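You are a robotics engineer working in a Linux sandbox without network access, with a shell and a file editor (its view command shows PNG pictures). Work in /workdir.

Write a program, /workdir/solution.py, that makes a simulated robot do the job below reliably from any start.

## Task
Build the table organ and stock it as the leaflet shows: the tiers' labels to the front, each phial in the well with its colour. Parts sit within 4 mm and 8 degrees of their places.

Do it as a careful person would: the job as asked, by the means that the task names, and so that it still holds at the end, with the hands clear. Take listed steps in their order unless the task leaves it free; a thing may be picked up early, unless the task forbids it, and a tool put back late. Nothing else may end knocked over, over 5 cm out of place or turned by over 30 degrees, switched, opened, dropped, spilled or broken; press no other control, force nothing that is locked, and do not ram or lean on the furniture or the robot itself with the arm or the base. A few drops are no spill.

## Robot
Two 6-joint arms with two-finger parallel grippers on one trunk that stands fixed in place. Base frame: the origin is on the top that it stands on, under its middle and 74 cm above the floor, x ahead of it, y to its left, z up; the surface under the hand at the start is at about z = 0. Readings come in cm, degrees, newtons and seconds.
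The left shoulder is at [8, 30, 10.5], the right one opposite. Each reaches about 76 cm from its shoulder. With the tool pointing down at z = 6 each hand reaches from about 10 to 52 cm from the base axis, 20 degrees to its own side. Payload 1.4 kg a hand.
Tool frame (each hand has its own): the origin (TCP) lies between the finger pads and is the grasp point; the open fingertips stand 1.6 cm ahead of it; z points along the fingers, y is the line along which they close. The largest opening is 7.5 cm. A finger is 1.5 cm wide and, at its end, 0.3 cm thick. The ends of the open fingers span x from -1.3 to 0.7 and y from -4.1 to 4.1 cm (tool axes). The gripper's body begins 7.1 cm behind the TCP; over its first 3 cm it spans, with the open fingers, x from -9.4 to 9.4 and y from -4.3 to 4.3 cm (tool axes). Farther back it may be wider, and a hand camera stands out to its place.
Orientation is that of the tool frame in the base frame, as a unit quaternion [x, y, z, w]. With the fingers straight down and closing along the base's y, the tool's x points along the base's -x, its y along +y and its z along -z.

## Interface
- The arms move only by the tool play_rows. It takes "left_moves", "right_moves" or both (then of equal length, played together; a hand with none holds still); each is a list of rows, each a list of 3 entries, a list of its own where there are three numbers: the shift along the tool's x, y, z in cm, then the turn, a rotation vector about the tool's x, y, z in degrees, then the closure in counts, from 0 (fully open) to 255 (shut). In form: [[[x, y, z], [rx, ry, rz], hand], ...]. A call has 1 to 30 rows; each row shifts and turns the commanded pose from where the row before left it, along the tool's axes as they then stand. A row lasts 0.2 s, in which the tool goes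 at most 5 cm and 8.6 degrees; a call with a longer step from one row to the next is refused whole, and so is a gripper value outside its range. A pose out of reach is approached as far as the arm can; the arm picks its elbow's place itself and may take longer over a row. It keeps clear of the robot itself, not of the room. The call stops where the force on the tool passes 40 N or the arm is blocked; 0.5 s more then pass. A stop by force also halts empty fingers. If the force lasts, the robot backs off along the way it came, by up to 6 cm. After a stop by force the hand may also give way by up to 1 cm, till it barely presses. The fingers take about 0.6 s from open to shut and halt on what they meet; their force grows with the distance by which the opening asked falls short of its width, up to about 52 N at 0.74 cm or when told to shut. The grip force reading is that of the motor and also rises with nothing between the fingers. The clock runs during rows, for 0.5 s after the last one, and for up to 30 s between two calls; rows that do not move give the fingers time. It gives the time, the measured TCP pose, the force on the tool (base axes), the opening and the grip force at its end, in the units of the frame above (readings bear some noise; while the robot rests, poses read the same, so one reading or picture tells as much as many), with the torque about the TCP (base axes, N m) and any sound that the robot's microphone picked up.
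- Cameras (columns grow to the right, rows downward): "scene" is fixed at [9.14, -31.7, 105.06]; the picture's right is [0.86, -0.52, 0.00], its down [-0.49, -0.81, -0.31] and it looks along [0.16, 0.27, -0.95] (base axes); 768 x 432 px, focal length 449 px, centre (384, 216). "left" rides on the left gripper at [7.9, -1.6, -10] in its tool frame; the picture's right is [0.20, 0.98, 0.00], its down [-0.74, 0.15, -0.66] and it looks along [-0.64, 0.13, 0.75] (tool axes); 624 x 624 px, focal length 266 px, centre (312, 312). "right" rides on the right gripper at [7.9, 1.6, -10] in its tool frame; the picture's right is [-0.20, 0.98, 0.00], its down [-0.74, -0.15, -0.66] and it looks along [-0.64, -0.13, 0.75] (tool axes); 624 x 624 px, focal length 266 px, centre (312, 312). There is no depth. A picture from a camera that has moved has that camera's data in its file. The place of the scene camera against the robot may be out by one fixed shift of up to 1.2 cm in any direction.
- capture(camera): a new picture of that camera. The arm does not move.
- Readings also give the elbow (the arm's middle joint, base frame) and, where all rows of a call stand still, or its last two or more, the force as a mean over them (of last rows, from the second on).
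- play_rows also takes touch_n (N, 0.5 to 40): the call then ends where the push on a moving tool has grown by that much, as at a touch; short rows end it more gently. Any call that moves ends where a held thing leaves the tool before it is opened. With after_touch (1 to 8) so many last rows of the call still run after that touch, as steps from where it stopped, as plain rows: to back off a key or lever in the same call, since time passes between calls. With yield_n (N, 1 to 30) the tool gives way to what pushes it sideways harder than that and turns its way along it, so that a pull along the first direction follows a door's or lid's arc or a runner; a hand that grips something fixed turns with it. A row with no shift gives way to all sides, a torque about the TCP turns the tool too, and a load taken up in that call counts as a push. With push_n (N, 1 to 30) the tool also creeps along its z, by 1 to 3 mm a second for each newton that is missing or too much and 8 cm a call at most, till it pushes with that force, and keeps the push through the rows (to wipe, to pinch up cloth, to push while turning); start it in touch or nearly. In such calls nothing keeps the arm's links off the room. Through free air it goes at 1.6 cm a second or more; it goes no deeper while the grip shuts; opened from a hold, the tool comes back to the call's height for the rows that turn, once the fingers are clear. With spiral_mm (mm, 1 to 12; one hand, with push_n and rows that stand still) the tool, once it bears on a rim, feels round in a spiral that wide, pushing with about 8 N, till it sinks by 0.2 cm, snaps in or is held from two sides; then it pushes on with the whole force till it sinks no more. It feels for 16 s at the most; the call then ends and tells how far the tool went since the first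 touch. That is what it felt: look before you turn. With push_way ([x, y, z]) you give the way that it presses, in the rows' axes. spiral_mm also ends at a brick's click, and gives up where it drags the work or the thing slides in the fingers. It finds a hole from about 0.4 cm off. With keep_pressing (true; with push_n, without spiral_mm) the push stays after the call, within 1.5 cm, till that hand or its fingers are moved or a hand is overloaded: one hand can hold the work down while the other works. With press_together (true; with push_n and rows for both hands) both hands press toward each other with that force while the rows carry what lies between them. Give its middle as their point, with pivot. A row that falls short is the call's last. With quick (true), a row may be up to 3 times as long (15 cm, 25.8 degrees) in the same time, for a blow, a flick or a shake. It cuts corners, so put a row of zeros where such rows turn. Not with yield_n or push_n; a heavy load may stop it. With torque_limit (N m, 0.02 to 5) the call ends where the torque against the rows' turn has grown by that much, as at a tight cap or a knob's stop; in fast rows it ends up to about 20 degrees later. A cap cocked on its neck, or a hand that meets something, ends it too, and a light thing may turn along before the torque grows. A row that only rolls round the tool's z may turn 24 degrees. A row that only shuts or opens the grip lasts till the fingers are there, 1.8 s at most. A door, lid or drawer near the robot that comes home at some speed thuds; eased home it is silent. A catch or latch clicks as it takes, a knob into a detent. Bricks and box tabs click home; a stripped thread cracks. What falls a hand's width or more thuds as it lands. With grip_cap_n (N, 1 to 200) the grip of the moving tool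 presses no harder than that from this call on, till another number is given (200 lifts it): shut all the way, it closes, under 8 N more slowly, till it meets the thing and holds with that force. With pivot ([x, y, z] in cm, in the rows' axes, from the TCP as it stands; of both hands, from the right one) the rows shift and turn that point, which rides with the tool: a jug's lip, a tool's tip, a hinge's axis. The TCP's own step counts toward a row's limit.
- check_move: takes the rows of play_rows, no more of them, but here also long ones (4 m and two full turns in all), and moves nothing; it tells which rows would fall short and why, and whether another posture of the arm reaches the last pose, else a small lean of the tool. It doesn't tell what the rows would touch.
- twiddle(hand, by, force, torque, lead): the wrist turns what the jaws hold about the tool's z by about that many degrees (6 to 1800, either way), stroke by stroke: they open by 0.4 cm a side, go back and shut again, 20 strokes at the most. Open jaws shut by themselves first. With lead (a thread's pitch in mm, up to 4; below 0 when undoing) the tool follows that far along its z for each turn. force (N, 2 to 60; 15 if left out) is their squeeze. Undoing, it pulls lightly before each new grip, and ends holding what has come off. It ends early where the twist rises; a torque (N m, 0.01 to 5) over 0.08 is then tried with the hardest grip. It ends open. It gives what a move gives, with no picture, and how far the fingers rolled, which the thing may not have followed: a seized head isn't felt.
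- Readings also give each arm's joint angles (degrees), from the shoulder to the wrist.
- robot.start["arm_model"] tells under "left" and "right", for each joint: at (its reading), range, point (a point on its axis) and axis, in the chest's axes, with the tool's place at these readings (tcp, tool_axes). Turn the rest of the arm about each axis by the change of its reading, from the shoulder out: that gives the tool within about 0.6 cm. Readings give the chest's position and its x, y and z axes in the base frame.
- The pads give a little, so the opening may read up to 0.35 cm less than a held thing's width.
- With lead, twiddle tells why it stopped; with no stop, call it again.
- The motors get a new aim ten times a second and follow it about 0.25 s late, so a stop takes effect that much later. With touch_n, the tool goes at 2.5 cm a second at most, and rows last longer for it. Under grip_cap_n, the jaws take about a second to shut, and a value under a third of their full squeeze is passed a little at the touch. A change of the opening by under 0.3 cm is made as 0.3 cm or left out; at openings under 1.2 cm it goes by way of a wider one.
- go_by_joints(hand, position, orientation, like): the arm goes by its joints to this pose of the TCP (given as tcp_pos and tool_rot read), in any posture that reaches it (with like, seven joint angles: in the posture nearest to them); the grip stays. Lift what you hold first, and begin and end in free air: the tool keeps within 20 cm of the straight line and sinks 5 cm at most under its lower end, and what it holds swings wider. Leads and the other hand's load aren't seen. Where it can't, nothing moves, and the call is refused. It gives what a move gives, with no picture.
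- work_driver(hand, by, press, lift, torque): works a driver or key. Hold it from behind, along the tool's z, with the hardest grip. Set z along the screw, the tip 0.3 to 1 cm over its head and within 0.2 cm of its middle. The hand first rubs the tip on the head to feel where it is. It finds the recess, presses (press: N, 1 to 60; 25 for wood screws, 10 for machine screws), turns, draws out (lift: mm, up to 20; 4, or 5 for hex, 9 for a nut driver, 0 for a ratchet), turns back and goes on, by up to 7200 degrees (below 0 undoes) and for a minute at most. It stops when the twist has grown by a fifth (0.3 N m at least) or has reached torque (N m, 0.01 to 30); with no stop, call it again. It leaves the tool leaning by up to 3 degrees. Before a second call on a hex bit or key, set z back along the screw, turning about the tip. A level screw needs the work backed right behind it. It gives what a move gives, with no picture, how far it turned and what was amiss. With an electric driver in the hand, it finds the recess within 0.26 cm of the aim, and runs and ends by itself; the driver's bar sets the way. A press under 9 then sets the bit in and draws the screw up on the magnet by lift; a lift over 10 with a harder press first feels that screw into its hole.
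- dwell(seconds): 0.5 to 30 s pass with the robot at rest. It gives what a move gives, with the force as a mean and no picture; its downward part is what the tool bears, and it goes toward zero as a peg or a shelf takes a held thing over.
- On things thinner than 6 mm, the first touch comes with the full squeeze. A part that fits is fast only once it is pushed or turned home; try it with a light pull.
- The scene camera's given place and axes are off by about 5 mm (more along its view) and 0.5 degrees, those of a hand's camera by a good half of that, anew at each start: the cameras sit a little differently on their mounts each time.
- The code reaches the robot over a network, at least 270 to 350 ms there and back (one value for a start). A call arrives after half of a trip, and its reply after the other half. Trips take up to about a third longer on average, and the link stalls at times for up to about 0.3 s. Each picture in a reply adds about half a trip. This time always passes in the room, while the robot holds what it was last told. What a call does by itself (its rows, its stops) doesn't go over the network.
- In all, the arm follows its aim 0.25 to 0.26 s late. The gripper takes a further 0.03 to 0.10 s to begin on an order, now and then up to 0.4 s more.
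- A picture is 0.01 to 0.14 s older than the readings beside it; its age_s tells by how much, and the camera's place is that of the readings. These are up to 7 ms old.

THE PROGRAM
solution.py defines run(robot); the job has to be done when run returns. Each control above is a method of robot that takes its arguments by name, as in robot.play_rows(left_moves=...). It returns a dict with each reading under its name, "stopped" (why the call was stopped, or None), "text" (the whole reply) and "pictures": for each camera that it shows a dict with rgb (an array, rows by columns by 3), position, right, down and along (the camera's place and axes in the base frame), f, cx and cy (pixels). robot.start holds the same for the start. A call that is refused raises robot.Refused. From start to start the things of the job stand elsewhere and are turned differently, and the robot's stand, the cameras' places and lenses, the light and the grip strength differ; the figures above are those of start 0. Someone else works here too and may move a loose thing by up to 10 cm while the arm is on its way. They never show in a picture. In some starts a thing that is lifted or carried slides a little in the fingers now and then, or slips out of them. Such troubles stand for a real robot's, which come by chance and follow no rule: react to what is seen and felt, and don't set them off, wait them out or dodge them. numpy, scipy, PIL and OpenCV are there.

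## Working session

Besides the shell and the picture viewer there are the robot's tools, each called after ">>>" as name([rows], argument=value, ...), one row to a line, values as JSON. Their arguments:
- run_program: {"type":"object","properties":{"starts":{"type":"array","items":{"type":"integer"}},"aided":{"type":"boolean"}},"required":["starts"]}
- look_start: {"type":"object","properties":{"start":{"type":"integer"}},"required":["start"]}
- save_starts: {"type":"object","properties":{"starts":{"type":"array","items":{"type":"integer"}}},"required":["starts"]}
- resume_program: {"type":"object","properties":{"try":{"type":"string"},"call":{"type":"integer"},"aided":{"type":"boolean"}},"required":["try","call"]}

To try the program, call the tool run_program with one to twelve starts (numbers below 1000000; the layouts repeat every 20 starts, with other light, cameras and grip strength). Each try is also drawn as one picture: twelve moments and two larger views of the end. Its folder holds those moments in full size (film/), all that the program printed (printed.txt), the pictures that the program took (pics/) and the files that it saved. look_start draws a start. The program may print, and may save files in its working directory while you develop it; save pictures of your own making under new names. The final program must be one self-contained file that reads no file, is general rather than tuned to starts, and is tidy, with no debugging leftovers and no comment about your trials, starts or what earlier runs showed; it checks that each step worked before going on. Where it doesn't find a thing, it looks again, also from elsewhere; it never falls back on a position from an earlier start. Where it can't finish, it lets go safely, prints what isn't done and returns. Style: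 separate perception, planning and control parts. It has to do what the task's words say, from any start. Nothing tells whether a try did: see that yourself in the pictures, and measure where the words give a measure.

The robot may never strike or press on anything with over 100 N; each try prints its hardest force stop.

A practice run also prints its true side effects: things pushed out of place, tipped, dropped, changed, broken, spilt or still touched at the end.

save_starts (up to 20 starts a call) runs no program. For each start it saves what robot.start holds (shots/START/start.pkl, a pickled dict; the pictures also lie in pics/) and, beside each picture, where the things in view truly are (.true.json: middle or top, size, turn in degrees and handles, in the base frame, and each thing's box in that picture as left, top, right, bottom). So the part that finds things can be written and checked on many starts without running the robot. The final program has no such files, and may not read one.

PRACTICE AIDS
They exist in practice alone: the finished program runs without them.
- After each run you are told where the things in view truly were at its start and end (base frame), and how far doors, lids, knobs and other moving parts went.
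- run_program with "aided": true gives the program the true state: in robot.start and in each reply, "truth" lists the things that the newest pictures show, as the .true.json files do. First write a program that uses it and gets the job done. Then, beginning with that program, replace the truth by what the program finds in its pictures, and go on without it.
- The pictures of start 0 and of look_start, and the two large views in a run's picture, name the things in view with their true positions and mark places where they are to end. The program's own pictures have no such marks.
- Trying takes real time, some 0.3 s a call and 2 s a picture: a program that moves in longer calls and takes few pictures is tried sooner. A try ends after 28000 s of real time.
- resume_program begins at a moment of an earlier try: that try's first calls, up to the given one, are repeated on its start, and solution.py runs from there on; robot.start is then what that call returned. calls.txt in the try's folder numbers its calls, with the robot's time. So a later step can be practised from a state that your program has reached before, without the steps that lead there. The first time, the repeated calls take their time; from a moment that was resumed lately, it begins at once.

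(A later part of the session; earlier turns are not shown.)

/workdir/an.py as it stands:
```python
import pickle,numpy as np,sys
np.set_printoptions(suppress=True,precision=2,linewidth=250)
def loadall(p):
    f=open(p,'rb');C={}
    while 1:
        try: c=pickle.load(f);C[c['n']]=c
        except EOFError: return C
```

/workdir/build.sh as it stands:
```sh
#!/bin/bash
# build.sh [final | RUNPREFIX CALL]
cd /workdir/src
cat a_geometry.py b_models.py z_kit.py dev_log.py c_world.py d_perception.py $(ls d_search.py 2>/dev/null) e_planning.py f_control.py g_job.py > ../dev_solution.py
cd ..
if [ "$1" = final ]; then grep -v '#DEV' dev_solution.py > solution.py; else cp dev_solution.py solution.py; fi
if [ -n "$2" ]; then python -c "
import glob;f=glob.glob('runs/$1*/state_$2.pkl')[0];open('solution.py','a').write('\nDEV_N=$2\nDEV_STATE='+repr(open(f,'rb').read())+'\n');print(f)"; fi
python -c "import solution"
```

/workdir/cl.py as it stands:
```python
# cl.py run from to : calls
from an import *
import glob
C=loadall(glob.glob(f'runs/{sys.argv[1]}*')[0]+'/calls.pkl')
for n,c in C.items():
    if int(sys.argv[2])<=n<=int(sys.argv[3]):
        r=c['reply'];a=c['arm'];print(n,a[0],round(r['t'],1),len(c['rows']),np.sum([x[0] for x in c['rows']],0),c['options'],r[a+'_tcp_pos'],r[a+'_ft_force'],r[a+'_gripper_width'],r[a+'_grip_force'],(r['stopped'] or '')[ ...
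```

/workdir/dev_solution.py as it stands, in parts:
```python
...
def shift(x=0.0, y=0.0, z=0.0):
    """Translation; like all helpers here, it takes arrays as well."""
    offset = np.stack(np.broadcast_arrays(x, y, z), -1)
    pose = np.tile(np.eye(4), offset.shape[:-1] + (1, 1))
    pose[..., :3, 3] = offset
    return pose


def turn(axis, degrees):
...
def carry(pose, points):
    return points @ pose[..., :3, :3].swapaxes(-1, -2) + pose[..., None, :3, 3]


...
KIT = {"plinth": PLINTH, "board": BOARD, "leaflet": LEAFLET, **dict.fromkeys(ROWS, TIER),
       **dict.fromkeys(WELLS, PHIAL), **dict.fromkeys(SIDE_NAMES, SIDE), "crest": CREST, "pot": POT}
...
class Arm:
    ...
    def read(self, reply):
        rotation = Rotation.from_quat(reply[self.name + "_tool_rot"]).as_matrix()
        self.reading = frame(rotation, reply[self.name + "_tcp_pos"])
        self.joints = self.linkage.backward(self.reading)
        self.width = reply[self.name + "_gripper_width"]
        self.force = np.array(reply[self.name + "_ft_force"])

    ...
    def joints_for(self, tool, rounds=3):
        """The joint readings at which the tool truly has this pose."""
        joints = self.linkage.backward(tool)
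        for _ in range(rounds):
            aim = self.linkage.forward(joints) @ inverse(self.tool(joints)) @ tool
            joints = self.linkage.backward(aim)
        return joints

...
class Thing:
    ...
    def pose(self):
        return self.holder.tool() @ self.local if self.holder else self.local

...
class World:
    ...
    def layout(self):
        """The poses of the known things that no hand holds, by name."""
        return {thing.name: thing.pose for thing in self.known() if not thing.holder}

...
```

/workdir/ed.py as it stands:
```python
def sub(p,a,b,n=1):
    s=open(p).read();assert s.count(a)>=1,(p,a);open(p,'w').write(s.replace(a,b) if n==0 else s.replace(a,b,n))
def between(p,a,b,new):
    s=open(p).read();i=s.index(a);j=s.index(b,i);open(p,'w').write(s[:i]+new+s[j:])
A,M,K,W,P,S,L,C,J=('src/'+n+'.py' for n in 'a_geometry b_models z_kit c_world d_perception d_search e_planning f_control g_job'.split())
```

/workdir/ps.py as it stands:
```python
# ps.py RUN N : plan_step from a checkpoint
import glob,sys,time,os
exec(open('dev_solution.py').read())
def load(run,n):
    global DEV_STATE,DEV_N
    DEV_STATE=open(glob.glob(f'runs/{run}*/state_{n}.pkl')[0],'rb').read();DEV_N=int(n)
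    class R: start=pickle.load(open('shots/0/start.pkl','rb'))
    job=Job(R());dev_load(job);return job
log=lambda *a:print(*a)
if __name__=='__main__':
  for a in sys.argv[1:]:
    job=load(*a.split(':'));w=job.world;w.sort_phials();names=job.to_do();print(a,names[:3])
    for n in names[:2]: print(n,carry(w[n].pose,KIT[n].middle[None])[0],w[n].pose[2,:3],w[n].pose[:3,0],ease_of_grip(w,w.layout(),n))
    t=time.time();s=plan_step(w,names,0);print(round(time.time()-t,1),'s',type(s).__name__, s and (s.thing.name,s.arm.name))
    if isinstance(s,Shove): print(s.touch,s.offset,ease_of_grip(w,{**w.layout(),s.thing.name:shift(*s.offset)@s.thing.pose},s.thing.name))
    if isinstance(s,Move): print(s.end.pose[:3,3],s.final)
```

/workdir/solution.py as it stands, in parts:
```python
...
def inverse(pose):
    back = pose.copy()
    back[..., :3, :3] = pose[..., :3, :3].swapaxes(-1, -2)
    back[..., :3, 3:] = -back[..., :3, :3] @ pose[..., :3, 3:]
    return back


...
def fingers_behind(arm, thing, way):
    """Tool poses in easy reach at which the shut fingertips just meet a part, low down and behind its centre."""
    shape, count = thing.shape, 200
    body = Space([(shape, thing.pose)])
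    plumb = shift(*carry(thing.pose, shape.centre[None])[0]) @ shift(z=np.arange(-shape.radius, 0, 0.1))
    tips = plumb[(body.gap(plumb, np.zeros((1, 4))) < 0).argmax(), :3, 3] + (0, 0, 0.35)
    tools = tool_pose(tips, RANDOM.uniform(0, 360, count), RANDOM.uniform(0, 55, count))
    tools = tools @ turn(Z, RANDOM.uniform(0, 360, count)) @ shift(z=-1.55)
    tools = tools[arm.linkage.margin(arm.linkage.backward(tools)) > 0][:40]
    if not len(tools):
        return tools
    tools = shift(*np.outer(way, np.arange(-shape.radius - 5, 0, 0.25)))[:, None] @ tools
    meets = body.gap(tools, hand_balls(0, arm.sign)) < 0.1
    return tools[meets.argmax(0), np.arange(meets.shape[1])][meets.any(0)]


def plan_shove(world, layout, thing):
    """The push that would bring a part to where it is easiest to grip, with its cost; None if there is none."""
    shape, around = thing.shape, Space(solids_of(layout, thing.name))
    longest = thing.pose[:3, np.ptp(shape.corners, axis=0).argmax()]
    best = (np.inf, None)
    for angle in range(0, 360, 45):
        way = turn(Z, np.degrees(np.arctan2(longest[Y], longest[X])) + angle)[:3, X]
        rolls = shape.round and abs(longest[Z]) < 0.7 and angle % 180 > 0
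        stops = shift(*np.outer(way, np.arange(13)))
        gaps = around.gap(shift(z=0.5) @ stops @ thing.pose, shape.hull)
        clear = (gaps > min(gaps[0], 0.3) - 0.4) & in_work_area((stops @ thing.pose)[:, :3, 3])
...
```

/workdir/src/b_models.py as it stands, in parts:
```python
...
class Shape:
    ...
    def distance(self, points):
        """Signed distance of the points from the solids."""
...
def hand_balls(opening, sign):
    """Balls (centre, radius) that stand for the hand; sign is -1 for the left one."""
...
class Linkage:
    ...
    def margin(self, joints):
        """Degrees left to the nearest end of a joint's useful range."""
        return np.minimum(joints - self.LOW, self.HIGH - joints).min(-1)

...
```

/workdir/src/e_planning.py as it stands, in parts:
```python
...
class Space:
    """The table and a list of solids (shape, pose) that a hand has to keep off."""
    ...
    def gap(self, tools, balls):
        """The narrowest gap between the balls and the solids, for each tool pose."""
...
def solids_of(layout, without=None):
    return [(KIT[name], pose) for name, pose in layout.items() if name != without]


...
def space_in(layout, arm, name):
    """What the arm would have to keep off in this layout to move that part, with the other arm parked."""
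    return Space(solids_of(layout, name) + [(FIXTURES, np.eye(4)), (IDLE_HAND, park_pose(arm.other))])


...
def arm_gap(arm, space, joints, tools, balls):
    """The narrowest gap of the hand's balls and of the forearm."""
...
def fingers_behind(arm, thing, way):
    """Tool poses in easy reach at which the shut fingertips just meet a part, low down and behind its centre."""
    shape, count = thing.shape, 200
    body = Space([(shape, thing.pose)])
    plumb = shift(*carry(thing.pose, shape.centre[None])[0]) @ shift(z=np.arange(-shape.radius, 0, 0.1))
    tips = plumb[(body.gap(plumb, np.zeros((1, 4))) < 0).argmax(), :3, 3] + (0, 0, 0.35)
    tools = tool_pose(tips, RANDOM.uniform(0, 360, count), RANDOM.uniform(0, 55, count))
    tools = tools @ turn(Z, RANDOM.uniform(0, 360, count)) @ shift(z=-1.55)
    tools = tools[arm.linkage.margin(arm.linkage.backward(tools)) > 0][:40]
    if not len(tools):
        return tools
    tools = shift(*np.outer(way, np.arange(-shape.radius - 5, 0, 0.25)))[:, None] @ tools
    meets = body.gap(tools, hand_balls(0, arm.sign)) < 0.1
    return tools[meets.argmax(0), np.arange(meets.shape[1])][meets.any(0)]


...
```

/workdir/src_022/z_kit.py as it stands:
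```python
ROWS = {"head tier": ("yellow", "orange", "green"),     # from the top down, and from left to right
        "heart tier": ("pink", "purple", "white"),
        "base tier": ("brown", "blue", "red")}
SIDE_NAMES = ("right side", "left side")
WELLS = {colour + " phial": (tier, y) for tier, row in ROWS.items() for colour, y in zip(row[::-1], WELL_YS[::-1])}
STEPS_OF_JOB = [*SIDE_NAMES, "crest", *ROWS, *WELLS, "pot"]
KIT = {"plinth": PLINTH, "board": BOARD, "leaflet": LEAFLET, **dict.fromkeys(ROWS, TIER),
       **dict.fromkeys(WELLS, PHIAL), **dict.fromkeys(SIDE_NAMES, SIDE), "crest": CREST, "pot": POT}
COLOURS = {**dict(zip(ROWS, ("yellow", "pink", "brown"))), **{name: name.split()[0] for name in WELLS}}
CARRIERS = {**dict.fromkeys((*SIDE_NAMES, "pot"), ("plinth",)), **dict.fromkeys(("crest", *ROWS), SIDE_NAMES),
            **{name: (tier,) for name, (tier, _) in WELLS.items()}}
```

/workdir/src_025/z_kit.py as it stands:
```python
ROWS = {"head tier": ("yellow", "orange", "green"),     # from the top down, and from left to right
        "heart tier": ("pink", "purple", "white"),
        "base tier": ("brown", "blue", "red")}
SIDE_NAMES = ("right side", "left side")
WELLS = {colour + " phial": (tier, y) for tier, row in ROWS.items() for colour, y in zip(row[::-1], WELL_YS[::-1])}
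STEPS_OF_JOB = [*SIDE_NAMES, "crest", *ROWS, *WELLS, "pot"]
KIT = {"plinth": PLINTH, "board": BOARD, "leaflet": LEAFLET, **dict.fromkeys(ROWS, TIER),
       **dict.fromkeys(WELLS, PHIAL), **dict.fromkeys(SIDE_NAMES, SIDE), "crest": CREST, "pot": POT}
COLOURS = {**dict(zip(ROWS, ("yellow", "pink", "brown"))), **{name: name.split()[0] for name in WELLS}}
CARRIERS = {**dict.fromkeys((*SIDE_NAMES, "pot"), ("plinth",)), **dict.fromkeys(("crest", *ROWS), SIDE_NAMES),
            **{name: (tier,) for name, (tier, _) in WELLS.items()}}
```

```bash
cd /workdir && export OMP_NUM_THREADS=1 && cat > /tmp/d.py <<'E'
import sys;sys.argv=['x'];sys.path.insert(0,'/workdir')
exec(open('ps.py').read())
job=load('026_start141',114);w=job.world;thing=w['crest'];layout=w.layout();shape=thing.shape
del layout['head tier']
around = Space(solids_of(layout, thing.name))
longest = thing.pose[:3, np.ptp(shape.corners, axis=0).argmax()]
print(carry(thing.pose,shape.centre[None]))
for angle in range(0,360,45):
    heading = np.degrees(np.arctan2(longest[Y], longest[X])) + angle
    way=turn(Z,heading)[:3,X]
    stops = shift(*np.outer(way*12, np.linspace(0, 1, 13)))
    print(round(heading),around.gap(shift(z=0.5) @ stops @ thing.pose, shape.hull))
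    if angle in (180,225,270,315):
      for arm in w.arms:
        at=fingers_behind(arm,thing,way)
        if not len(at): continue
        tools=np.concatenate([shift(*-.5*way[:2],[4,2,1,0]),stops[:5]])@at[:,None];joints=arm.joints_for(tools,1)
        g=arm_gap(arm,space_in(layout,arm,'crest'),joints,tools,hand_balls(0,1));i=g.min(1).argmax()
        print('   ',arm.name,len(at),g[i],arm.linkage.margin(joints)[i].min(),at[i][:3,3],at[i][:3,2],{n:round(float(Space([(KIT[n],p)]).gap(tools[i],hand_balls(0,1)).min()),2) for n,p in layout.items() if n in('plinth','board','right side','leaflet','base tier')})
E
python /tmp/d.py
```

```text
[[ 39.35 -23.32   2.79]]
-14 [ 0.34 -0.12 -0.4  -0.47 -0.44 -0.52 -0.46 -0.56 -0.41 -0.59 -0.36 -0.53 -0.3 ]
31 [ 0.34 -0.01 -0.44 -0.7  -1.12 -1.38 -1.54 -1.81 -1.88 -1.73 -1.96 -1.61 -1.88]
76 [ 0.34 -0.08 -0.48 -0.44 -0.46 -0.46 -0.47 -0.48 -0.47 -0.5  -0.58 -0.7  -0.81]
121 [ 0.34 -0.01 -0.31 -0.45 -0.51 -0.76 -0.76 -0.76 -0.77 -0.77 -0.77 -0.77 -0.77]
166 [ 0.34  0.14  0.09  0.07  0.   -0.14 -0.15 -0.19 -0.31 -0.24 -0.34 -0.25 -0.49]
    left 24 [-3.63 -5.63 -6.63 -7.63 -7.63 -7.63 -7.63 -7.63 -7.63] -14.24 [ 53.71 -26.49  -6.2 ] [ 0.51 -0.32 -0.8 ] {'plinth': -7.63, 'board': -7.63, 'leaflet': -7.63, 'base tier': -7.63, 'right side': -7.63}
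    right 40 [-6.52 -6.1  -6.53 -7.53 -7.53 -7.53 -7.53 -7.53 -7.53] -14.24 [ 54.84 -26.95  -5.93] [-0.22 -0.03 -0.97] {'plinth': -7.53, 'board': -7.53, 'leaflet': -7.53, 'base tier': -7.53, 'right side': -7.53}
211 [ 0.34  0.19  0.09  0.09  0.06  0.01  0.01  0.    0.    0.    0.    0.   -0.  ]
    left 13 [-5.02 -5.55 -6.55 -7.55 -7.55 -7.55 -7.55 -7.55 -7.55] -14.24 [ 52.25 -14.81  -6.  ] [ 0.26 -0.26 -0.93] {'plinth': -7.55, 'board': -7.55, 'leaflet': -7.55, 'base tier': -7.55, 'right side': -7.55}
    right 40 [-5.06 -5.82 -6.45 -7.45 -7.45 -7.45 -7.45 -7.45 -7.45] 23.00101767894803 [ 52.62 -15.22  -5.89] [ 0.02  0.   -1.  ] {'plinth': -7.45, 'board': -7.45, 'leaflet': -7.45, 'base tier': -7.45, 'right side': -7.45}
256 [ 0.34  0.24  0.22  0.19  0.15  0.11  0.09  0.09  0.09 -0.68 -0.76 -0.76 -0.76]
    left 14 [-3.69 -5.69 -6.69 -7.69 -7.69 -7.69 -7.69 -7.69 -7.69] 39.68519420218661 [42.74 -7.   -6.47] [ 0.18 -0.76 -0.62] {'plinth': -7.69, 'board': -7.69, 'leaflet': -7.69, 'base tier': -7.69, 'right side': -7.69}
    right 40 [-5.01 -5.44 -6.44 -7.44 -7.44 -7.44 -7.44 -7.44 -7.44] 26.539949767216683 [43.02 -8.17 -5.89] [ 0.   -0.01 -1.  ] {'plinth': -7.44, 'board': -7.44, 'leaflet': -7.44, 'base tier': -7.44, 'right side': -7.44}
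301 [0.34 0.27 0.63 0.89 0.92 1.11 1.14 1.18 1.22 1.22 1.22 0.58 0.69]
    left 14 [-3.73 -5.72 -6.72 -7.71 -7.74 -7.74 -7.74 -7.74 -7.74] 23.978036369343556 [30.67 -8.94 -6.48] [ 0.37 -0.7  -0.62] {'plinth': -7.74, 'board': -7.71, 'leaflet': -7.71, 'base tier': -7.71, 'right side': -7.71}
    right 40 [-3.45 -5.45 -6.45 -7.45 -7.45 -7.45 -7.45 -7.45 -7.45] 42.434492740806945 [31.26 -9.98 -5.89] [-0.01 -0.03 -1.  ] {'plinth': -7.45, 'board': -7.45, 'leaflet': -7.45, 'base tier': -7.45, 'right side': -7.45}
```

```bash
cd /workdir && export OMP_NUM_THREADS=1 && cat > /tmp/e4.py <<'E'
import sys;sys.path.insert(0,'/workdir')
from ed import *
sub(L,'''    body = Space([(shape, thing.pose)])
    plumb = shift(*carry(thing.pose, shape.centre[None])[0]) @ shift(z=np.arange(-shape.radius, 0, 0.1))
    tips = plumb[(body.gap(plumb, np.zeros((1, 4))) < 0).argmax(), :3, 3] + (0, 0, 0.35)
''','''    plumb = shape.centre + np.outer(np.arange(-shape.radius, 0, 0.1), thing.pose[Z, :3])
    tips = carry(thing.pose, plumb)[(shape.distance(plumb) < 0).argmax()] + (0, 0, 0.35)
''')
sub(L,"meets = body.gap(","meets = Space([(shape, thing.pose)]).gap(")
E
python /tmp/e4.py && ./build.sh && python /tmp/d.py | tail -13;  python ps.py 026_start141:114
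```

```text
121 [ 0.34 -0.01 -0.31 -0.45 -0.51 -0.76 -0.76 -0.76 -0.77 -0.77 -0.77 -0.77 -0.77]
166 [ 0.34  0.14  0.09  0.07  0.   -0.14 -0.15 -0.19 -0.31 -0.24 -0.34 -0.25 -0.49]
    left 18 [-0.48 -0.48 -0.48 -0.6  -0.44 -1.11 -1.39 -1.53 -1.41] 1.089283081385556 [ 43.13 -23.18   3.93] [ 0.12 -0.72 -0.69] {'plinth': -0.13, 'board': 0.55, 'leaflet': 1.23, 'base tier': 2.52, 'right side': -1.53}
    right 40 [3.   3.   2.28 1.28 1.28 1.28 1.28 1.28 1.21] 43.39788093349766 [ 43.97 -25.04   4.23] [ 0.36  0.29 -0.88] {'plinth': 2.49, 'board': 1.21, 'leaflet': 2.49, 'base tier': 2.49, 'right side': 2.49}
211 [ 0.34  0.19  0.09  0.09  0.06  0.01  0.01  0.    0.    0.    0.    0.   -0.  ]
    left 12 [-1.41 -1.41 -1.4  -1.4  -1.19 -1.35 -1.17 -1.1  -1.08] 23.210224750848596 [ 41.86 -20.67   4.07] [ 0.22 -0.59 -0.78] {'plinth': 0.57, 'board': 0.32, 'leaflet': 2.63, 'base tier': 2.63, 'right side': -1.41}
    right 40 [2.42 1.71 1.26 0.87 1.1  1.33 1.33 0.95 0.56] 14.457210388490395 [ 42.77 -22.12   4.18] [-0.09  0.51 -0.85] {'plinth': 0.87, 'board': 0.56, 'leaflet': 2.54, 'base tier': 1.88, 'right side': 1.05}
256 [ 0.34  0.24  0.22  0.19  0.15  0.11  0.09  0.09  0.09 -0.68 -0.76 -0.76 -0.76]
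    left 13 [-0.43 -0.44 -0.44 -0.88 -1.11 -1.2  -1.09 -0.71 -0.68] 21.805952871071554 [ 39.59 -19.78   4.12] [ 0.28 -0.51 -0.81] {'plinth': -0.18, 'board': 0.38, 'leaflet': 2.64, 'base tier': 2.64, 'right side': -1.2}
    right 40 [ 1.22  1.01  0.49 -0.06  0.16  1.04  0.56  0.45  0.35] 29.71238554391809 [ 39.4  -20.84   4.26] [ 0.4   0.17 -0.9 ] {'plinth': -0.06, 'board': 0.35, 'leaflet': 2.71, 'base tier': 2.71, 'right side': 1.22}
301 [0.34 0.27 0.63 0.89 0.92 1.11 1.14 1.18 1.22 1.22 1.22 0.58 0.69]
    left 11 [-0.33 -0.33 -0.41 -0.52 -0.42 -0.66 -0.71 -0.9  -0.7 ] 8.028734414181152 [ 36.59 -19.37   4.03] [ 0.49 -0.44 -0.75] {'plinth': -0.52, 'board': -0.06, 'leaflet': 2.3, 'base tier': 2.3, 'right side': -0.9}
    right 40 [ 0.57  0.57  0.07 -0.3  -0.15  0.41  0.61  0.29  0.6 ] 16.648715553727286 [ 37.24 -20.33   4.09] [-0.17  0.59 -0.79] {'plinth': -0.3, 'board': 0.29, 'leaflet': 2.52, 'base tier': 2.52, 'right side': 0.57}
026_start141:114 ['crest', 'head tier', 'heart tier']
crest [ 39.45 -23.31   2.78] [-0.99 -0.16  0.03] [-0.16  0.01 -0.99] inf
head tier [ 32.79 -29.3    2.04] [0. 0. 1.] [-0. -1.  0.] 1.6112283474256561
2.4 s Move ('head tier', 'right')
[ 28.03 -57.32   0.05] False
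```

```bash
cd /workdir && export OMP_NUM_THREADS=1 && cat > /tmp/e5.py <<'E'
import sys;sys.path.insert(0,'/workdir')
from ed import *
between(L,'''    meets = Space([(shape''','''

def plan_shove''','''    balls = hand_balls(0, arm.sign)
    points = carry(inverse(thing.pose) @ tools, balls[:, :3])
    gaps = (shape.distance(points.reshape(-1, 3)).reshape(points.shape[:-1]) - balls[:, 3]).min(-1)
    first, each = (gaps < 0.1).argmax(0), np.arange(gaps.shape[1])
    return tools[first, each][gaps[first - 4, each] > gaps[first, each] + 0.5]
''')
sub(L,"at which the shut fingertips just meet a part, low down and behind its centre.","at which the shut fingertips meet a part squarely, low down and behind its centre.")
E
python /tmp/e5.py && ./build.sh && python ps.py 026_start141:114 && ./build.sh 026_start141 114 && echo "DEV_STOP=170" >> solution.py
```

```text
026_start141:114 ['crest', 'head tier', 'heart tier']
crest [ 39.45 -23.31   2.78] [-0.99 -0.16  0.03] [-0.16  0.01 -0.99] inf
head tier [ 32.79 -29.3    2.04] [0. 0. 1.] [-0. -1.  0.] 1.6112283474256561
2.2 s Move ('head tier', 'right')
[ 28.03 -57.32   0.05] False
runs/026_start141/state_114.pkl
```

>>> resume_program(try="026_start141", call=114)

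```text
start 141: the program ran to its end; ended at 666 s after 247 calls; force stops 0; side effects: none; picture: runs/027_start141/film.png
truly, at the start (base frame, cm): stepped organ side middle [34.5, 5.5, 8.7], turned -90.0 degrees; stepped organ side middle [34.5, 10.0, 8.7], turned -90.0 degrees; organ crest board middle [34.5, -23.5, 3.4], turned 0.0 degrees; base note tier middle [34.5, -37.3, 2.1], turned -180.0 degrees; brown capped phial middle [32.9, 20.4, 4.2], turned 87.0 degrees; blue capped phial middle [37.4, 28.0, 4.2], turned -90.0 degrees; red capped phial middle [25.0, 16.0, 4.2], turned -90.0 degrees; heart note tier middle [34.5, -45.1, 2.1], turned -180.0 degrees; pink capped phial middle [37.4, 16.0, 4.2], turned -90.0 degrees; purple capped phial middle [25.0, 28.0, 4.2], turned -90.0 degrees; white capped phial middle [31.2, 16.0, 4.2], turned -90.0 degrees; head note tier middle [34.5, -29.5, 2.1], turned -180.0 degrees; yellow capped phial middle [37.4, 22.0, 4.2], turned -90.0 degrees; orange capped phial middle [25.0, 22.0, 4.2], turned -90.0 degrees; green capped phial middle [31.2, 28.0, 4.2], turned -90.0 degrees; china blotter pot middle [43.2, 25.2, 4.3], turned 11.0 degrees
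truly, at the end (base frame, cm): stepped organ side middle [32.8, -20.6, 4.5], turned -146.0 degrees; stepped organ side middle [34.6, 1.6, 10.3], turned -86.0 degrees; organ crest board middle [42.0, -20.3, 2.4], turned 3.0 degrees; base note tier middle [34.5, -37.3, 2.1], turned -180.0 degrees; blue capped phial middle [37.4, 28.0, 4.2], turned -90.0 degrees; red capped phial middle [25.0, 16.0, 4.2], turned -90.0 degrees; heart note tier middle [34.5, -45.1, 2.1], turned -180.0 degrees; purple capped phial middle [25.0, 28.0, 4.2], turned -90.0 degrees; head note tier middle [29.7, -57.7, 0.9], turned 150.0 degrees; orange capped phial middle [25.0, 22.0, 4.2], turned -90.0 degrees; green capped phial middle [31.2, 28.0, 4.2], turned -90.0 degrees; table organ plinth middle [33.3, -7.3, 2.6], turned -86.0 degrees; organ parts board middle [34.5, -9.0, 1.2], turned -90.0 degrees; table organ leaflet middle [61.7, -3.9, 13.3], turned -90.0 degrees
```

```bash
cd /workdir && grep -vE "look|hover|entry|entered" runs/027_start141/log.txt | cut -c1-170 | head -90
```

```text
  0 MOVE head tier right 4.55 [ 28.03 -57.32   0.05] tilt 10 t=0 rss=98
 10   before grip [0.   0.02 0.11]
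 11   width 4.52 4.55
 14   in hand [-0.04 -0.02 -0.13] [-0.23  0.02  0.86] 4.52
 23     push False [ 0.    0.11 -0.08] [0.5 0.8 1.9]
 25   down [ 0.09 -0.08 -0.03  0.12 -0.03  0.01] [-0.17 -0.05  0.2 ] [ 0.7 -0.9  6.4]
 28 MOVE SHOVE crest right [ 43.14 -21.5    4.28] [-0.16  0.24 -0.96] [-10.21  -6.3    0.  ]
 36 MISSING ['crest']
 37   refit crest 0.24 0.55 [ 0.76  2.12  0.91  5.69 -2.38  0.75]
 38   search crest none 0 0.86 FLOATS 0.56 [ 40.01 -23.53   3.46] 76 0.0
 38 MISSING ['crest']
 39   refit crest 0.31 0.58 [ 1.51  1.99 -0.29  3.97  7.66  1.64]
 40   search crest none 0 0.85 FLOATS 0.53 [ 36.78 -22.77   3.46] 77 0.0
 40 MISSING ['crest']
 41   refit crest 0.22 0.55 [ 0.9   2.1   0.9   0.27 -4.88  1.48]
 42   search crest FOUND 1 1.14 FLOATS 0.81 [ 39.42 -23.45   3.04] 128 -0.14
 42 MOVE crest right 4.3 final tilt 90 t=308 rss=346
 52   before grip [0.03 0.02 0.04]
 53   width 0.0 4.3
 55 TROUBLE the fingers didn't get the crest right
 55 MISSING ['crest']
 56   refit crest 0.29 0.75 [-0.29  1.73 -0.29 -6.07  0.44 12.87]
 57 MOVE SHOVE crest right [ 39.18 -25.32   4.34] [ 0.26  0.38 -0.89] [-0.01  4.    0.  ]
 64 MISSING ['crest']
 65   refit right side 0.39 0.74 [ 0.07  1.51 -0.05  0.04  0.15  3.61]
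 65   refit crest 0.29 0.73 [  0.07  -0.67  -0.77 -15.41  -7.58   5.19]
 66 MOVE right side right 0.94 final tilt 35 t=366 rss=356
 67   refit left side 0.28 0.69 [-0.93  1.43 -0.13 -0.24  0.    3.41]
 76   before grip [ 0.03 -0.01  0.09]
 77   width 0.94 0.94
 80   in hand [-0.11 -0.01 -0.08] [-0.15 -0.09  0.12] 0.94
 90     push True [-0.01  0.04 -0.21] [-2.  -0.1  0.2]
 91     push False [-0.14 -0.05 -0.21] [-1.4 -0.7  4.7]
 92     push False [-0.09 -0.05 -0.16] [-1.5 -0.7  8.3]
 94     push False [-0.22 -0.13 -0.29] [-3.5 -0.3 16.2]
 95     push False [-0.24 -0.13 -0.22] [-5.5 -1.5 19.2]
107     push False [-0.03 -0.03 -0.25] [ 0.5 -0.5  2.4]
108     push False [-0.26 -0.12 -0.23] [-0.7  0.3  5.5]
109     push False [-0.31 -0.07 -0.19] [-1.2 -0.7  4.5]
110     push True [-0.01 -0.11 -0.28] [0.8 0.7 2.1]
111     push False [ 0.   -0.05 -0.24] [-2.1  0.7  4.9]
112     push False [-0.04 -0.04 -0.2 ] [-3.4  0.6  9.3]
113     push False [-0.28 -0.14 -0.32] [-3.3  0.4 13.6]
114     push False [-0.3  -0.13 -0.22] [-5.  -1.6 18.3]
117   SLID right side 0.7 0.74 [-0.34  0.05 -0.22  0.23  0.91 -0.38]
118   SLID right side 0.59 0.74 [ 0.3  -0.04  0.18 -0.24 -0.84  0.35]
126     push False [-0.1   0.04 -0.2 ] [-1.1  0.9  3.9]
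127     push False [-0.07 -0.05 -0.17] [-0.6 -1.3  7.1]
128     push False [-0.12 -0.01 -0.1 ] [-3.8 -1.6  9.3]
130     push False [-0.32 -0.21 -0.32] [-2.6 -0.7 13. ]
131     push False [-0.37 -0.11 -0.25] [-5.  -1.4 13.1]
134   SLID right side 0.71 0.75 [-0.3   0.04 -0.21  0.19  0.91 -0.39]
135   SLID right side 0.67 0.74 [ 0.22 -0.04  0.16 -0.23 -0.6   0.3 ]
145     push False [ 0.15 -0.   -0.11] [ 1.  -0.2  3.3]
146     push False [-0.27 -0.01 -0.21] [-0.6  0.2  4. ]
147     push False [-0.24 -0.08 -0.15] [-2.  -1.5  4.8]
149     push False [-0.34 -0.15 -0.3 ] [ 0.8 -0.7 10.8]
150     push False [-0.34 -0.24 -0.24] [-0.9 -0.3 11.5]
153   SLID right side 0.68 0.72 [-0.27  0.03 -0.24  0.2   0.82 -0.17]
154   SLID right side 0.65 0.74 [ 0.24 -0.03  0.2  -0.25 -0.82  0.19]
161     push False [-0.28  0.01 -0.28] [-0.3  0.2  2.8]
162     push False [-0.34 -0.16 -0.22] [-2.2 -0.9  2.3]
163     push False [-0.34 -0.14 -0.23] [ 0.3 -0.2  4.3]
164     push True [ 0.02 -0.06 -0.31] [-1.3  0.3 -0.2]
166     push False [-0.37 -0.23 -0.36] [2.7 0.7 6. ]
167     push False [-0.37 -0.22 -0.28] [-3.  -0.8  7.4]
183     push False [-0.37 -0.22 -0.4 ] [-0.6 -0.9  7. ]
184     push False [-0.4  -0.18 -0.38] [-1.1 -0.2  3. ]
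189 TROUBLE the right side doesn't go in
190 SET DOWN 112 [ 33.85 -16.01   2.76]
200     push True [-0.19 -0.05 -0.49] [-0.9 -0.3 -0.1]
201     push True [-0.26 -0.07 -0.53] [-1.5 -0.6  0. ]
202     push False [-0.2  -0.1  -0.41] [-1.9 -1.3  5.1]
202   SLID right side 0.47 0.74 [-0.44 -0.05  0.34 -0.58  4.62 -0.17]
203   down [-0.12  0.09  1.24 -0.15  0.05  0.15] [-0.35  3.67 -0.12] [-1.9 -1.3  5.1]
207   SLID right side 0.64 0.69 [-0.15 -0.04  0.29 -0.32  0.71 -0.14]
212     held off [-0.27 -0.06 -0.22] [-0.7 -1.  -0.4]
213   SLID right side 0.58 0.67 [-0.26 -0.04  0.24 -0.35  2.68  0.01]
217   SLID right side 0.53 0.74 [-0.25 -0.03 -0.05 -0.35  3.49 -0.13]
224     push False [-0.18 -0.09 -0.4 ] [ 0.2 -0.2  7. ]
225     push True [-0.3  -0.11 -0.49] [ 0.  -0.9  1. ]
226     push True [-0.3  -0.15 -0.54] [-1.6 -0.7 -0.5]
227   SLID right side 0.48 0.73 [-0.27 -0.03 -0.01 -0.34  3.08  0.23]
228   down [-0.11  0.07  1.44 -0.16  0.04  0.12] [-0.69  4.41 -0.08] [-1.6 -0.7 -0.5]
231 TROUBLE the right side can't be put in as it is held now
232 SET DOWN 62 [ 44.98 -37.87   1.21]
233   STOP stopped in row 9 (right hand): the held thing left the tool; the commanded pose is now the measured one
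234 TROUBLE the right side slipped out of the hand
236 MISSING ['right side']
237   refit plinth 0.27 0.48 [-0.25  1.77  0.03  0.31 -0.24  3.25]
```

View /workdir/runs/027_start141/film.png

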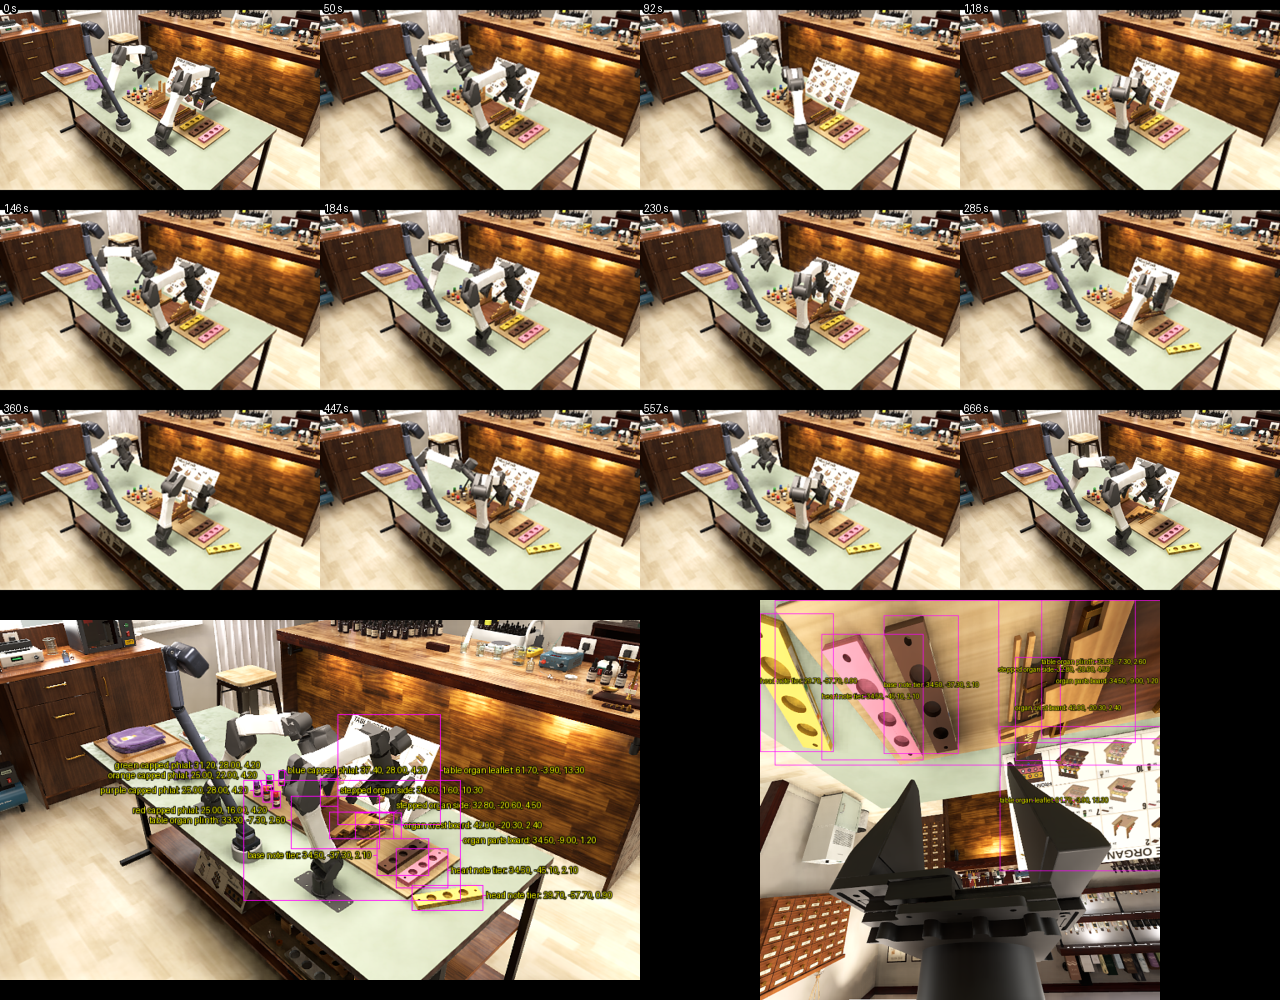

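```bash
cd /workdir && export OMP_NUM_THREADS=1 && grep -E "look" runs/027_start141/log.txt | awk '$1>=28 && $1<100' | cut -c1-150; python ov.py 027_start141 0.68 3 33 43 49 53 57 62 66 68 83
```

```text
 28   look r [-0.04  0.04  0.02] [0.18 0.13 0.03] 2 boar:14/105
 30   look r [ 0.04 -0.08 -0.1 ] [-0.22 -0.11  0.03] 6 
 38   look r [-0.06  0.01  0.09] [0.28 0.06 0.01] 7 cres:24/281!
 40   look r [ 0.01  0.05 -0.  ] [ 0.06 -0.   -0.07] 7 cres:31/190!
 42   look r [-0.05 -0.02  0.  ] [0.07 0.02 0.29] 7 cres:22/229!
 44   look r [-0.03 -0.01  0.05] [-0.02  0.15 -0.15] 7 
 46   look r [ 0.04 -0.05 -0.03] [-0.03 -0.1  -0.06] 7 
 48   look r [ 0.02 -0.03  0.  ] [-0.04 -0.07 -0.03] 7 
 52   look r [-0.01  0.01  0.02] [ 0.05 -0.01  0.05] 7 
 57   look r [-0.01  0.05 -0.  ] [ 0.03  0.08 -0.07] 8 cres:29/256
 59   look r [-0.06 -0.   -0.  ] [0.06 0.01 0.17] 6 
 66   look r [ 0.02  0.02 -0.02] [-0.01 -0.07 -0.12] 6 plin:33/439 righ:39/374 left:25/262 cres:29/120
 68   look r [-0.01 -0.02 -0.  ] [-0.06  0.06  0.12] 7 plin:33/304 left:28/270
 70   look r [ 0.02  0.04 -0.02] [ 0.1  -0.09  0.11] 7 plin:35/454
 72   look r [-0.    0.01  0.02] [ 0.01 -0.04  0.01] 7 plin:39/439
 76   look r [-0.01 -0.01 -0.02] [-0.03  0.05 -0.01] 6 plin:40/376
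 80   look r [-0.02  0.01  0.01] [0.03 0.01 0.06] 6 righ:74/212 plin:34/356
 82   look r [ 0.03 -0.04  0.  ] [-0.13 -0.09 -0.2 ] 6 righ:74/212 plin:34/356
 84   look r [-0.01  0.03 -0.01] [0.07 0.04 0.09] 6 righ:74/212 plin:37/362
 96   look r [0.12 0.02 0.1 ] [ 0.02 -0.45 -0.08] 6 righ:74/185 plin:38/316
 98   look r [-0.13 -0.04 -0.06] [-0.12  0.43 -0.04] 6 righ:75/211 plin:45/351Traceback (most recent call last):
  File "/workdir/ov.py", line 36, in <module>
    w,a,p=scene(run,L,n);im=overlay(w,p,sc,crop,dots);cv2.putText(im,str(n),(3,18),0,.7,(0,255,255),2);ims.append(im)
          ~~~~~^^^^^^^^^
  File "/workdir/ov.py", line 13, in scene
    l=L[n];w=World(ST);a=w.arms[l['arm']=='right'];a.joints=a.seen_at=l['joints'];a.errors=l['errors'].copy();a.width=l['width']
      ~^^^
KeyError: 33
```

```bash
cd /workdir && export OMP_NUM_THREADS=1 && cat ov.py | head -40; python ov.py 027_start141 0.68 3 30 38 44 48 52 57 59 66 68
```

```text
# ov.py run scale cols n[:x0,y0,x1,y1]...  overlay of the estimate (rotated pictures)
from an import *
import glob,json
exec(open('dev_solution.py').read())
log=lambda *a:0
def view_of(run,L,n):
    fs=sorted([f for f in glob.glob(run+'/pics/*.png') if '/000_' not in f],key=lambda f:int(f.split('/')[-1].split('_')[0]))
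    k=L[n]['cap']-1 if 'cap' in L[n] else sorted(L).index(n)+7
    return cv2.imread(fs[k])[:,:,::-1]
ST=pickle.load(open('shots/0/start.pkl','rb'))
NM=lambda k:k if k in KIT else k+' tier' if k+' tier' in KIT else k+' phial'
def scene(run,L,n):
    l=L[n];w=World(ST);a=w.arms[l['arm']=='right'];a.joints=a.seen_at=l['joints'];a.errors=l['errors'].copy();a.width=l['width']
    if 'mount' in l: a.mount=l['mount']
    o=w.arms[l['arm']!='right'];o.joints=l.get('other',o.linkage.backward(tool_pose((25,-33*o.sign,22),0,20)))
    o.errors=next((L[m]['errors'] for m in sorted(L,key=lambda m:abs(m-n)) if L[m]['arm']!=l['arm']),o.errors)
    p=Picture(view_of(run,L,n),a);p.camera=l['camera']
    for k,T in l['poses'].items(): w[NM(k)].local=T
    return w,a,p
def overlay(w,p,sc,crop=None,dots=True):
    im=cv2.resize(p.rgb.astype(np.uint8)[:,:,::-1],None,fx=sc,fy=sc,interpolation=cv2.INTER_CUBIC)
    for t in w.known() if dots else []:
        P,D=w.samples(p,t)
        for u in p.project(carry(t.pose,P)): cv2.circle(im,tuple(np.round(((u+.5)*sc-.5)*8).astype(int)),int(6+3*sc),(255,255,0),-1,cv2.LINE_AA,3)
    im=im[::-1,::-1]
    if crop: x0,y0,x1,y1=(int(c*sc) for c in crop);im=im[y0:y1,x0:x1]
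    return im.copy()
def montage(ims,cols,out='v/a.png'):
    h=max(i.shape[0] for i in ims);w=max(i.shape[1] for i in ims);ims=[cv2.copyMakeBorder(i,0,h-i.shape[0],0,w-i.shape[1],0) for i in ims]
    while len(ims)%cols: ims.append(np.zeros_like(ims[0]))
    cv2.imwrite(out,np.vstack([np.hstack(ims[k:k+cols]) for k in range(0,len(ims),cols)]))
if __name__=='__main__':
    run=glob.glob(f'runs/{sys.argv[1]}*')[0];L=loadall(run+'/looks.pkl');sc=float(sys.argv[2]);ims=[]
    for s in sys.argv[4:]:
        dots=not s.startswith('r');s=s.lstrip('r');n=int(s.split(':')[0]);crop=list(map(int,s.split(':')[1].split(','))) if ':' in s else (0,190,624,624)
        w,a,p=scene(run,L,n);im=overlay(w,p,sc,crop,dots);cv2.putText(im,str(n),(3,18),0,.7,(0,255,255),2);ims.append(im)
    montage(ims,int(sys.argv[3]))
```

View /workdir/v/a.png

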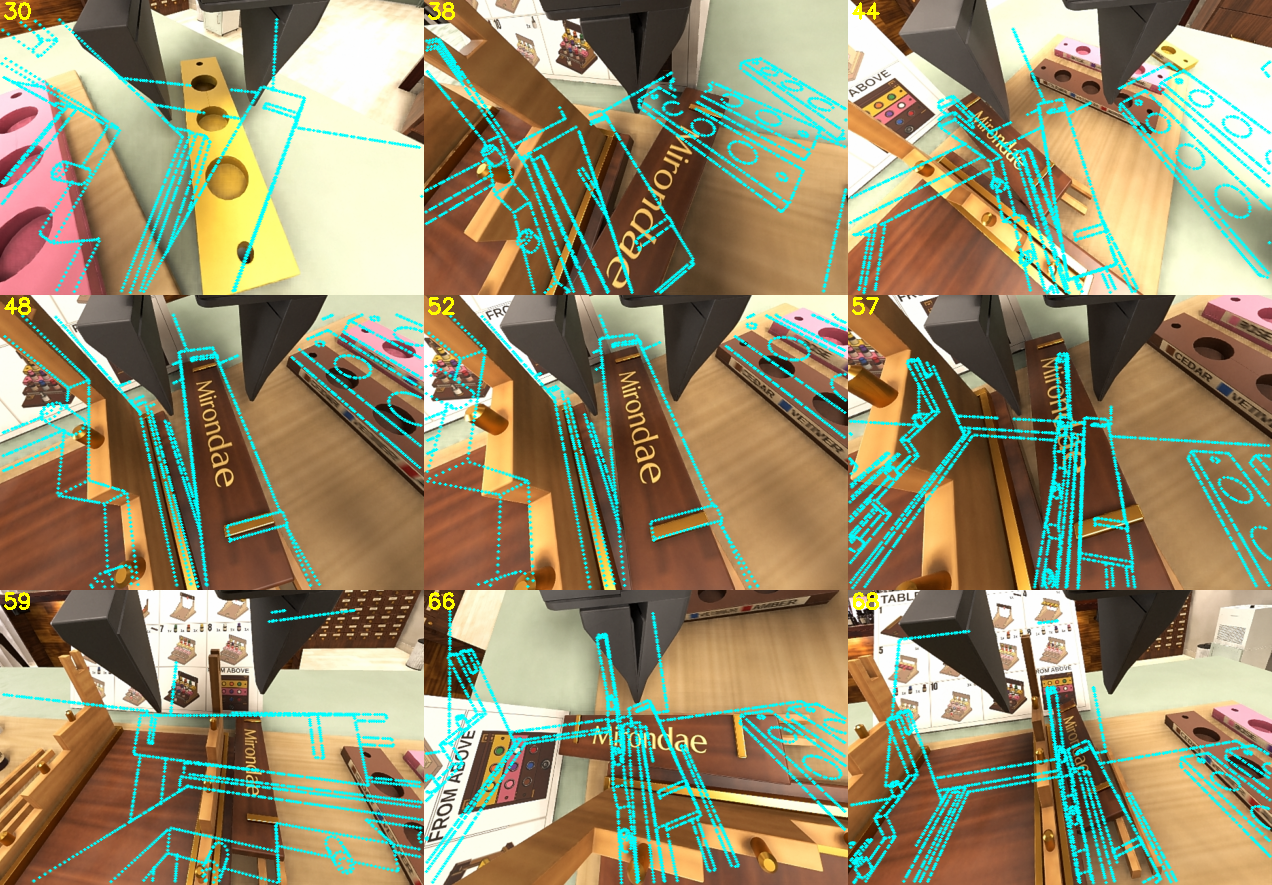

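```bash
cd /workdir && export OMP_NUM_THREADS=1 && python - <<'E'
from ed import *
sub('ov.py',"k=L[n]['cap']-1 if","k=L[n]['cap']-1+len(fs)-max(l['cap'] for l in L.values()) if")
E
python ov.py 027_start141 0.68 3 30 38 44 48 52 57 59 66 68; python cl.py 027_start141 31 37;python cl.py 027_start141 49 56
```

```text
31 r 280.8 1 [0.68 0.26 0.62] {} [45.23, -21.21, 7.4] [-3.0, -0.7, -1.0] 0.0 39.7 
32 r 281.9 1 [-0.09 -0.09  0.15] {} [45.16, -21.25, 7.24] [2.0, -0.3, -0.6] 0.0 40.2 
33 r 283.0 1 [-0.16 -0.06  0.03] {} [45.38, -21.17, 7.27] [-2.9, -1.0, -1.0] 0.0 39.9 
34 r 285.4 8 [ 0.21 -0.82  2.95] {'touch_n': 8} [44.84, -21.38, 4.22] [1.2, 0.5, 0.4] 0.0 39.9 
35 r 289.6 30 [11.71 -0.07 -0.46] {'touch_n': 12} [41.83, -23.17, 4.58] [-1.6, -0.9, 1.1] 0.0 39.8 stopped in row 16 (right hand): the force on the tool changed by as much as was asked; the
36 r 292.4 10 [-1.09  1.08 -3.74] {} [42.07, -22.94, 8.51] [-0.2, 0.4, -2.0] 0.0 40.6 
37 r 297.2 18 [ 7.56 -2.72 -7.57] {} [35.32, -26.65, 14.04] [1.1, 0.6, 1.7] 7.49 0.0 
49 r 325.2 1 [ 0.07 -0.09  0.11] {} [41.12, -23.97, 6.26] [0.3, -0.4, 0.8] 5.77 0.1 
50 r 327.1 5 [ 0.14 -0.03  1.72] {'touch_n': 8} [41.15, -23.89, 4.61] [-0.2, 0.6, 0.8] 5.77 0.0 
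51 r 328.2 1 [0.01 0.1  0.06] {} [41.14, -23.82, 4.46] [-0.2, -0.4, -0.3] 5.77 0.1 
53 r 330.6 2 [0 0 0] {'grip_cap_n': 200} [41.36, -24.29, 4.72] [-0.3, -4.2, 6.1] 0.0 40.2 
54 r 332.5 2 [0 0 0] {'grip_cap_n': 200} [41.07, -23.94, 4.43] [0.5, 0.1, 0.1] 5.81 0.1 
55 r 335.3 10 [-0.28  0.15 -3.6 ] {} [41.11, -24.1, 7.97] [-0.5, 0.8, -0.3] 5.81 0.0 
56 r 339.3 14 [  0.4    7.13 -11.86] {} [36.02, -17.75, 19.13] [1.1, -0.3, 2.0] 7.49 0.0 
```

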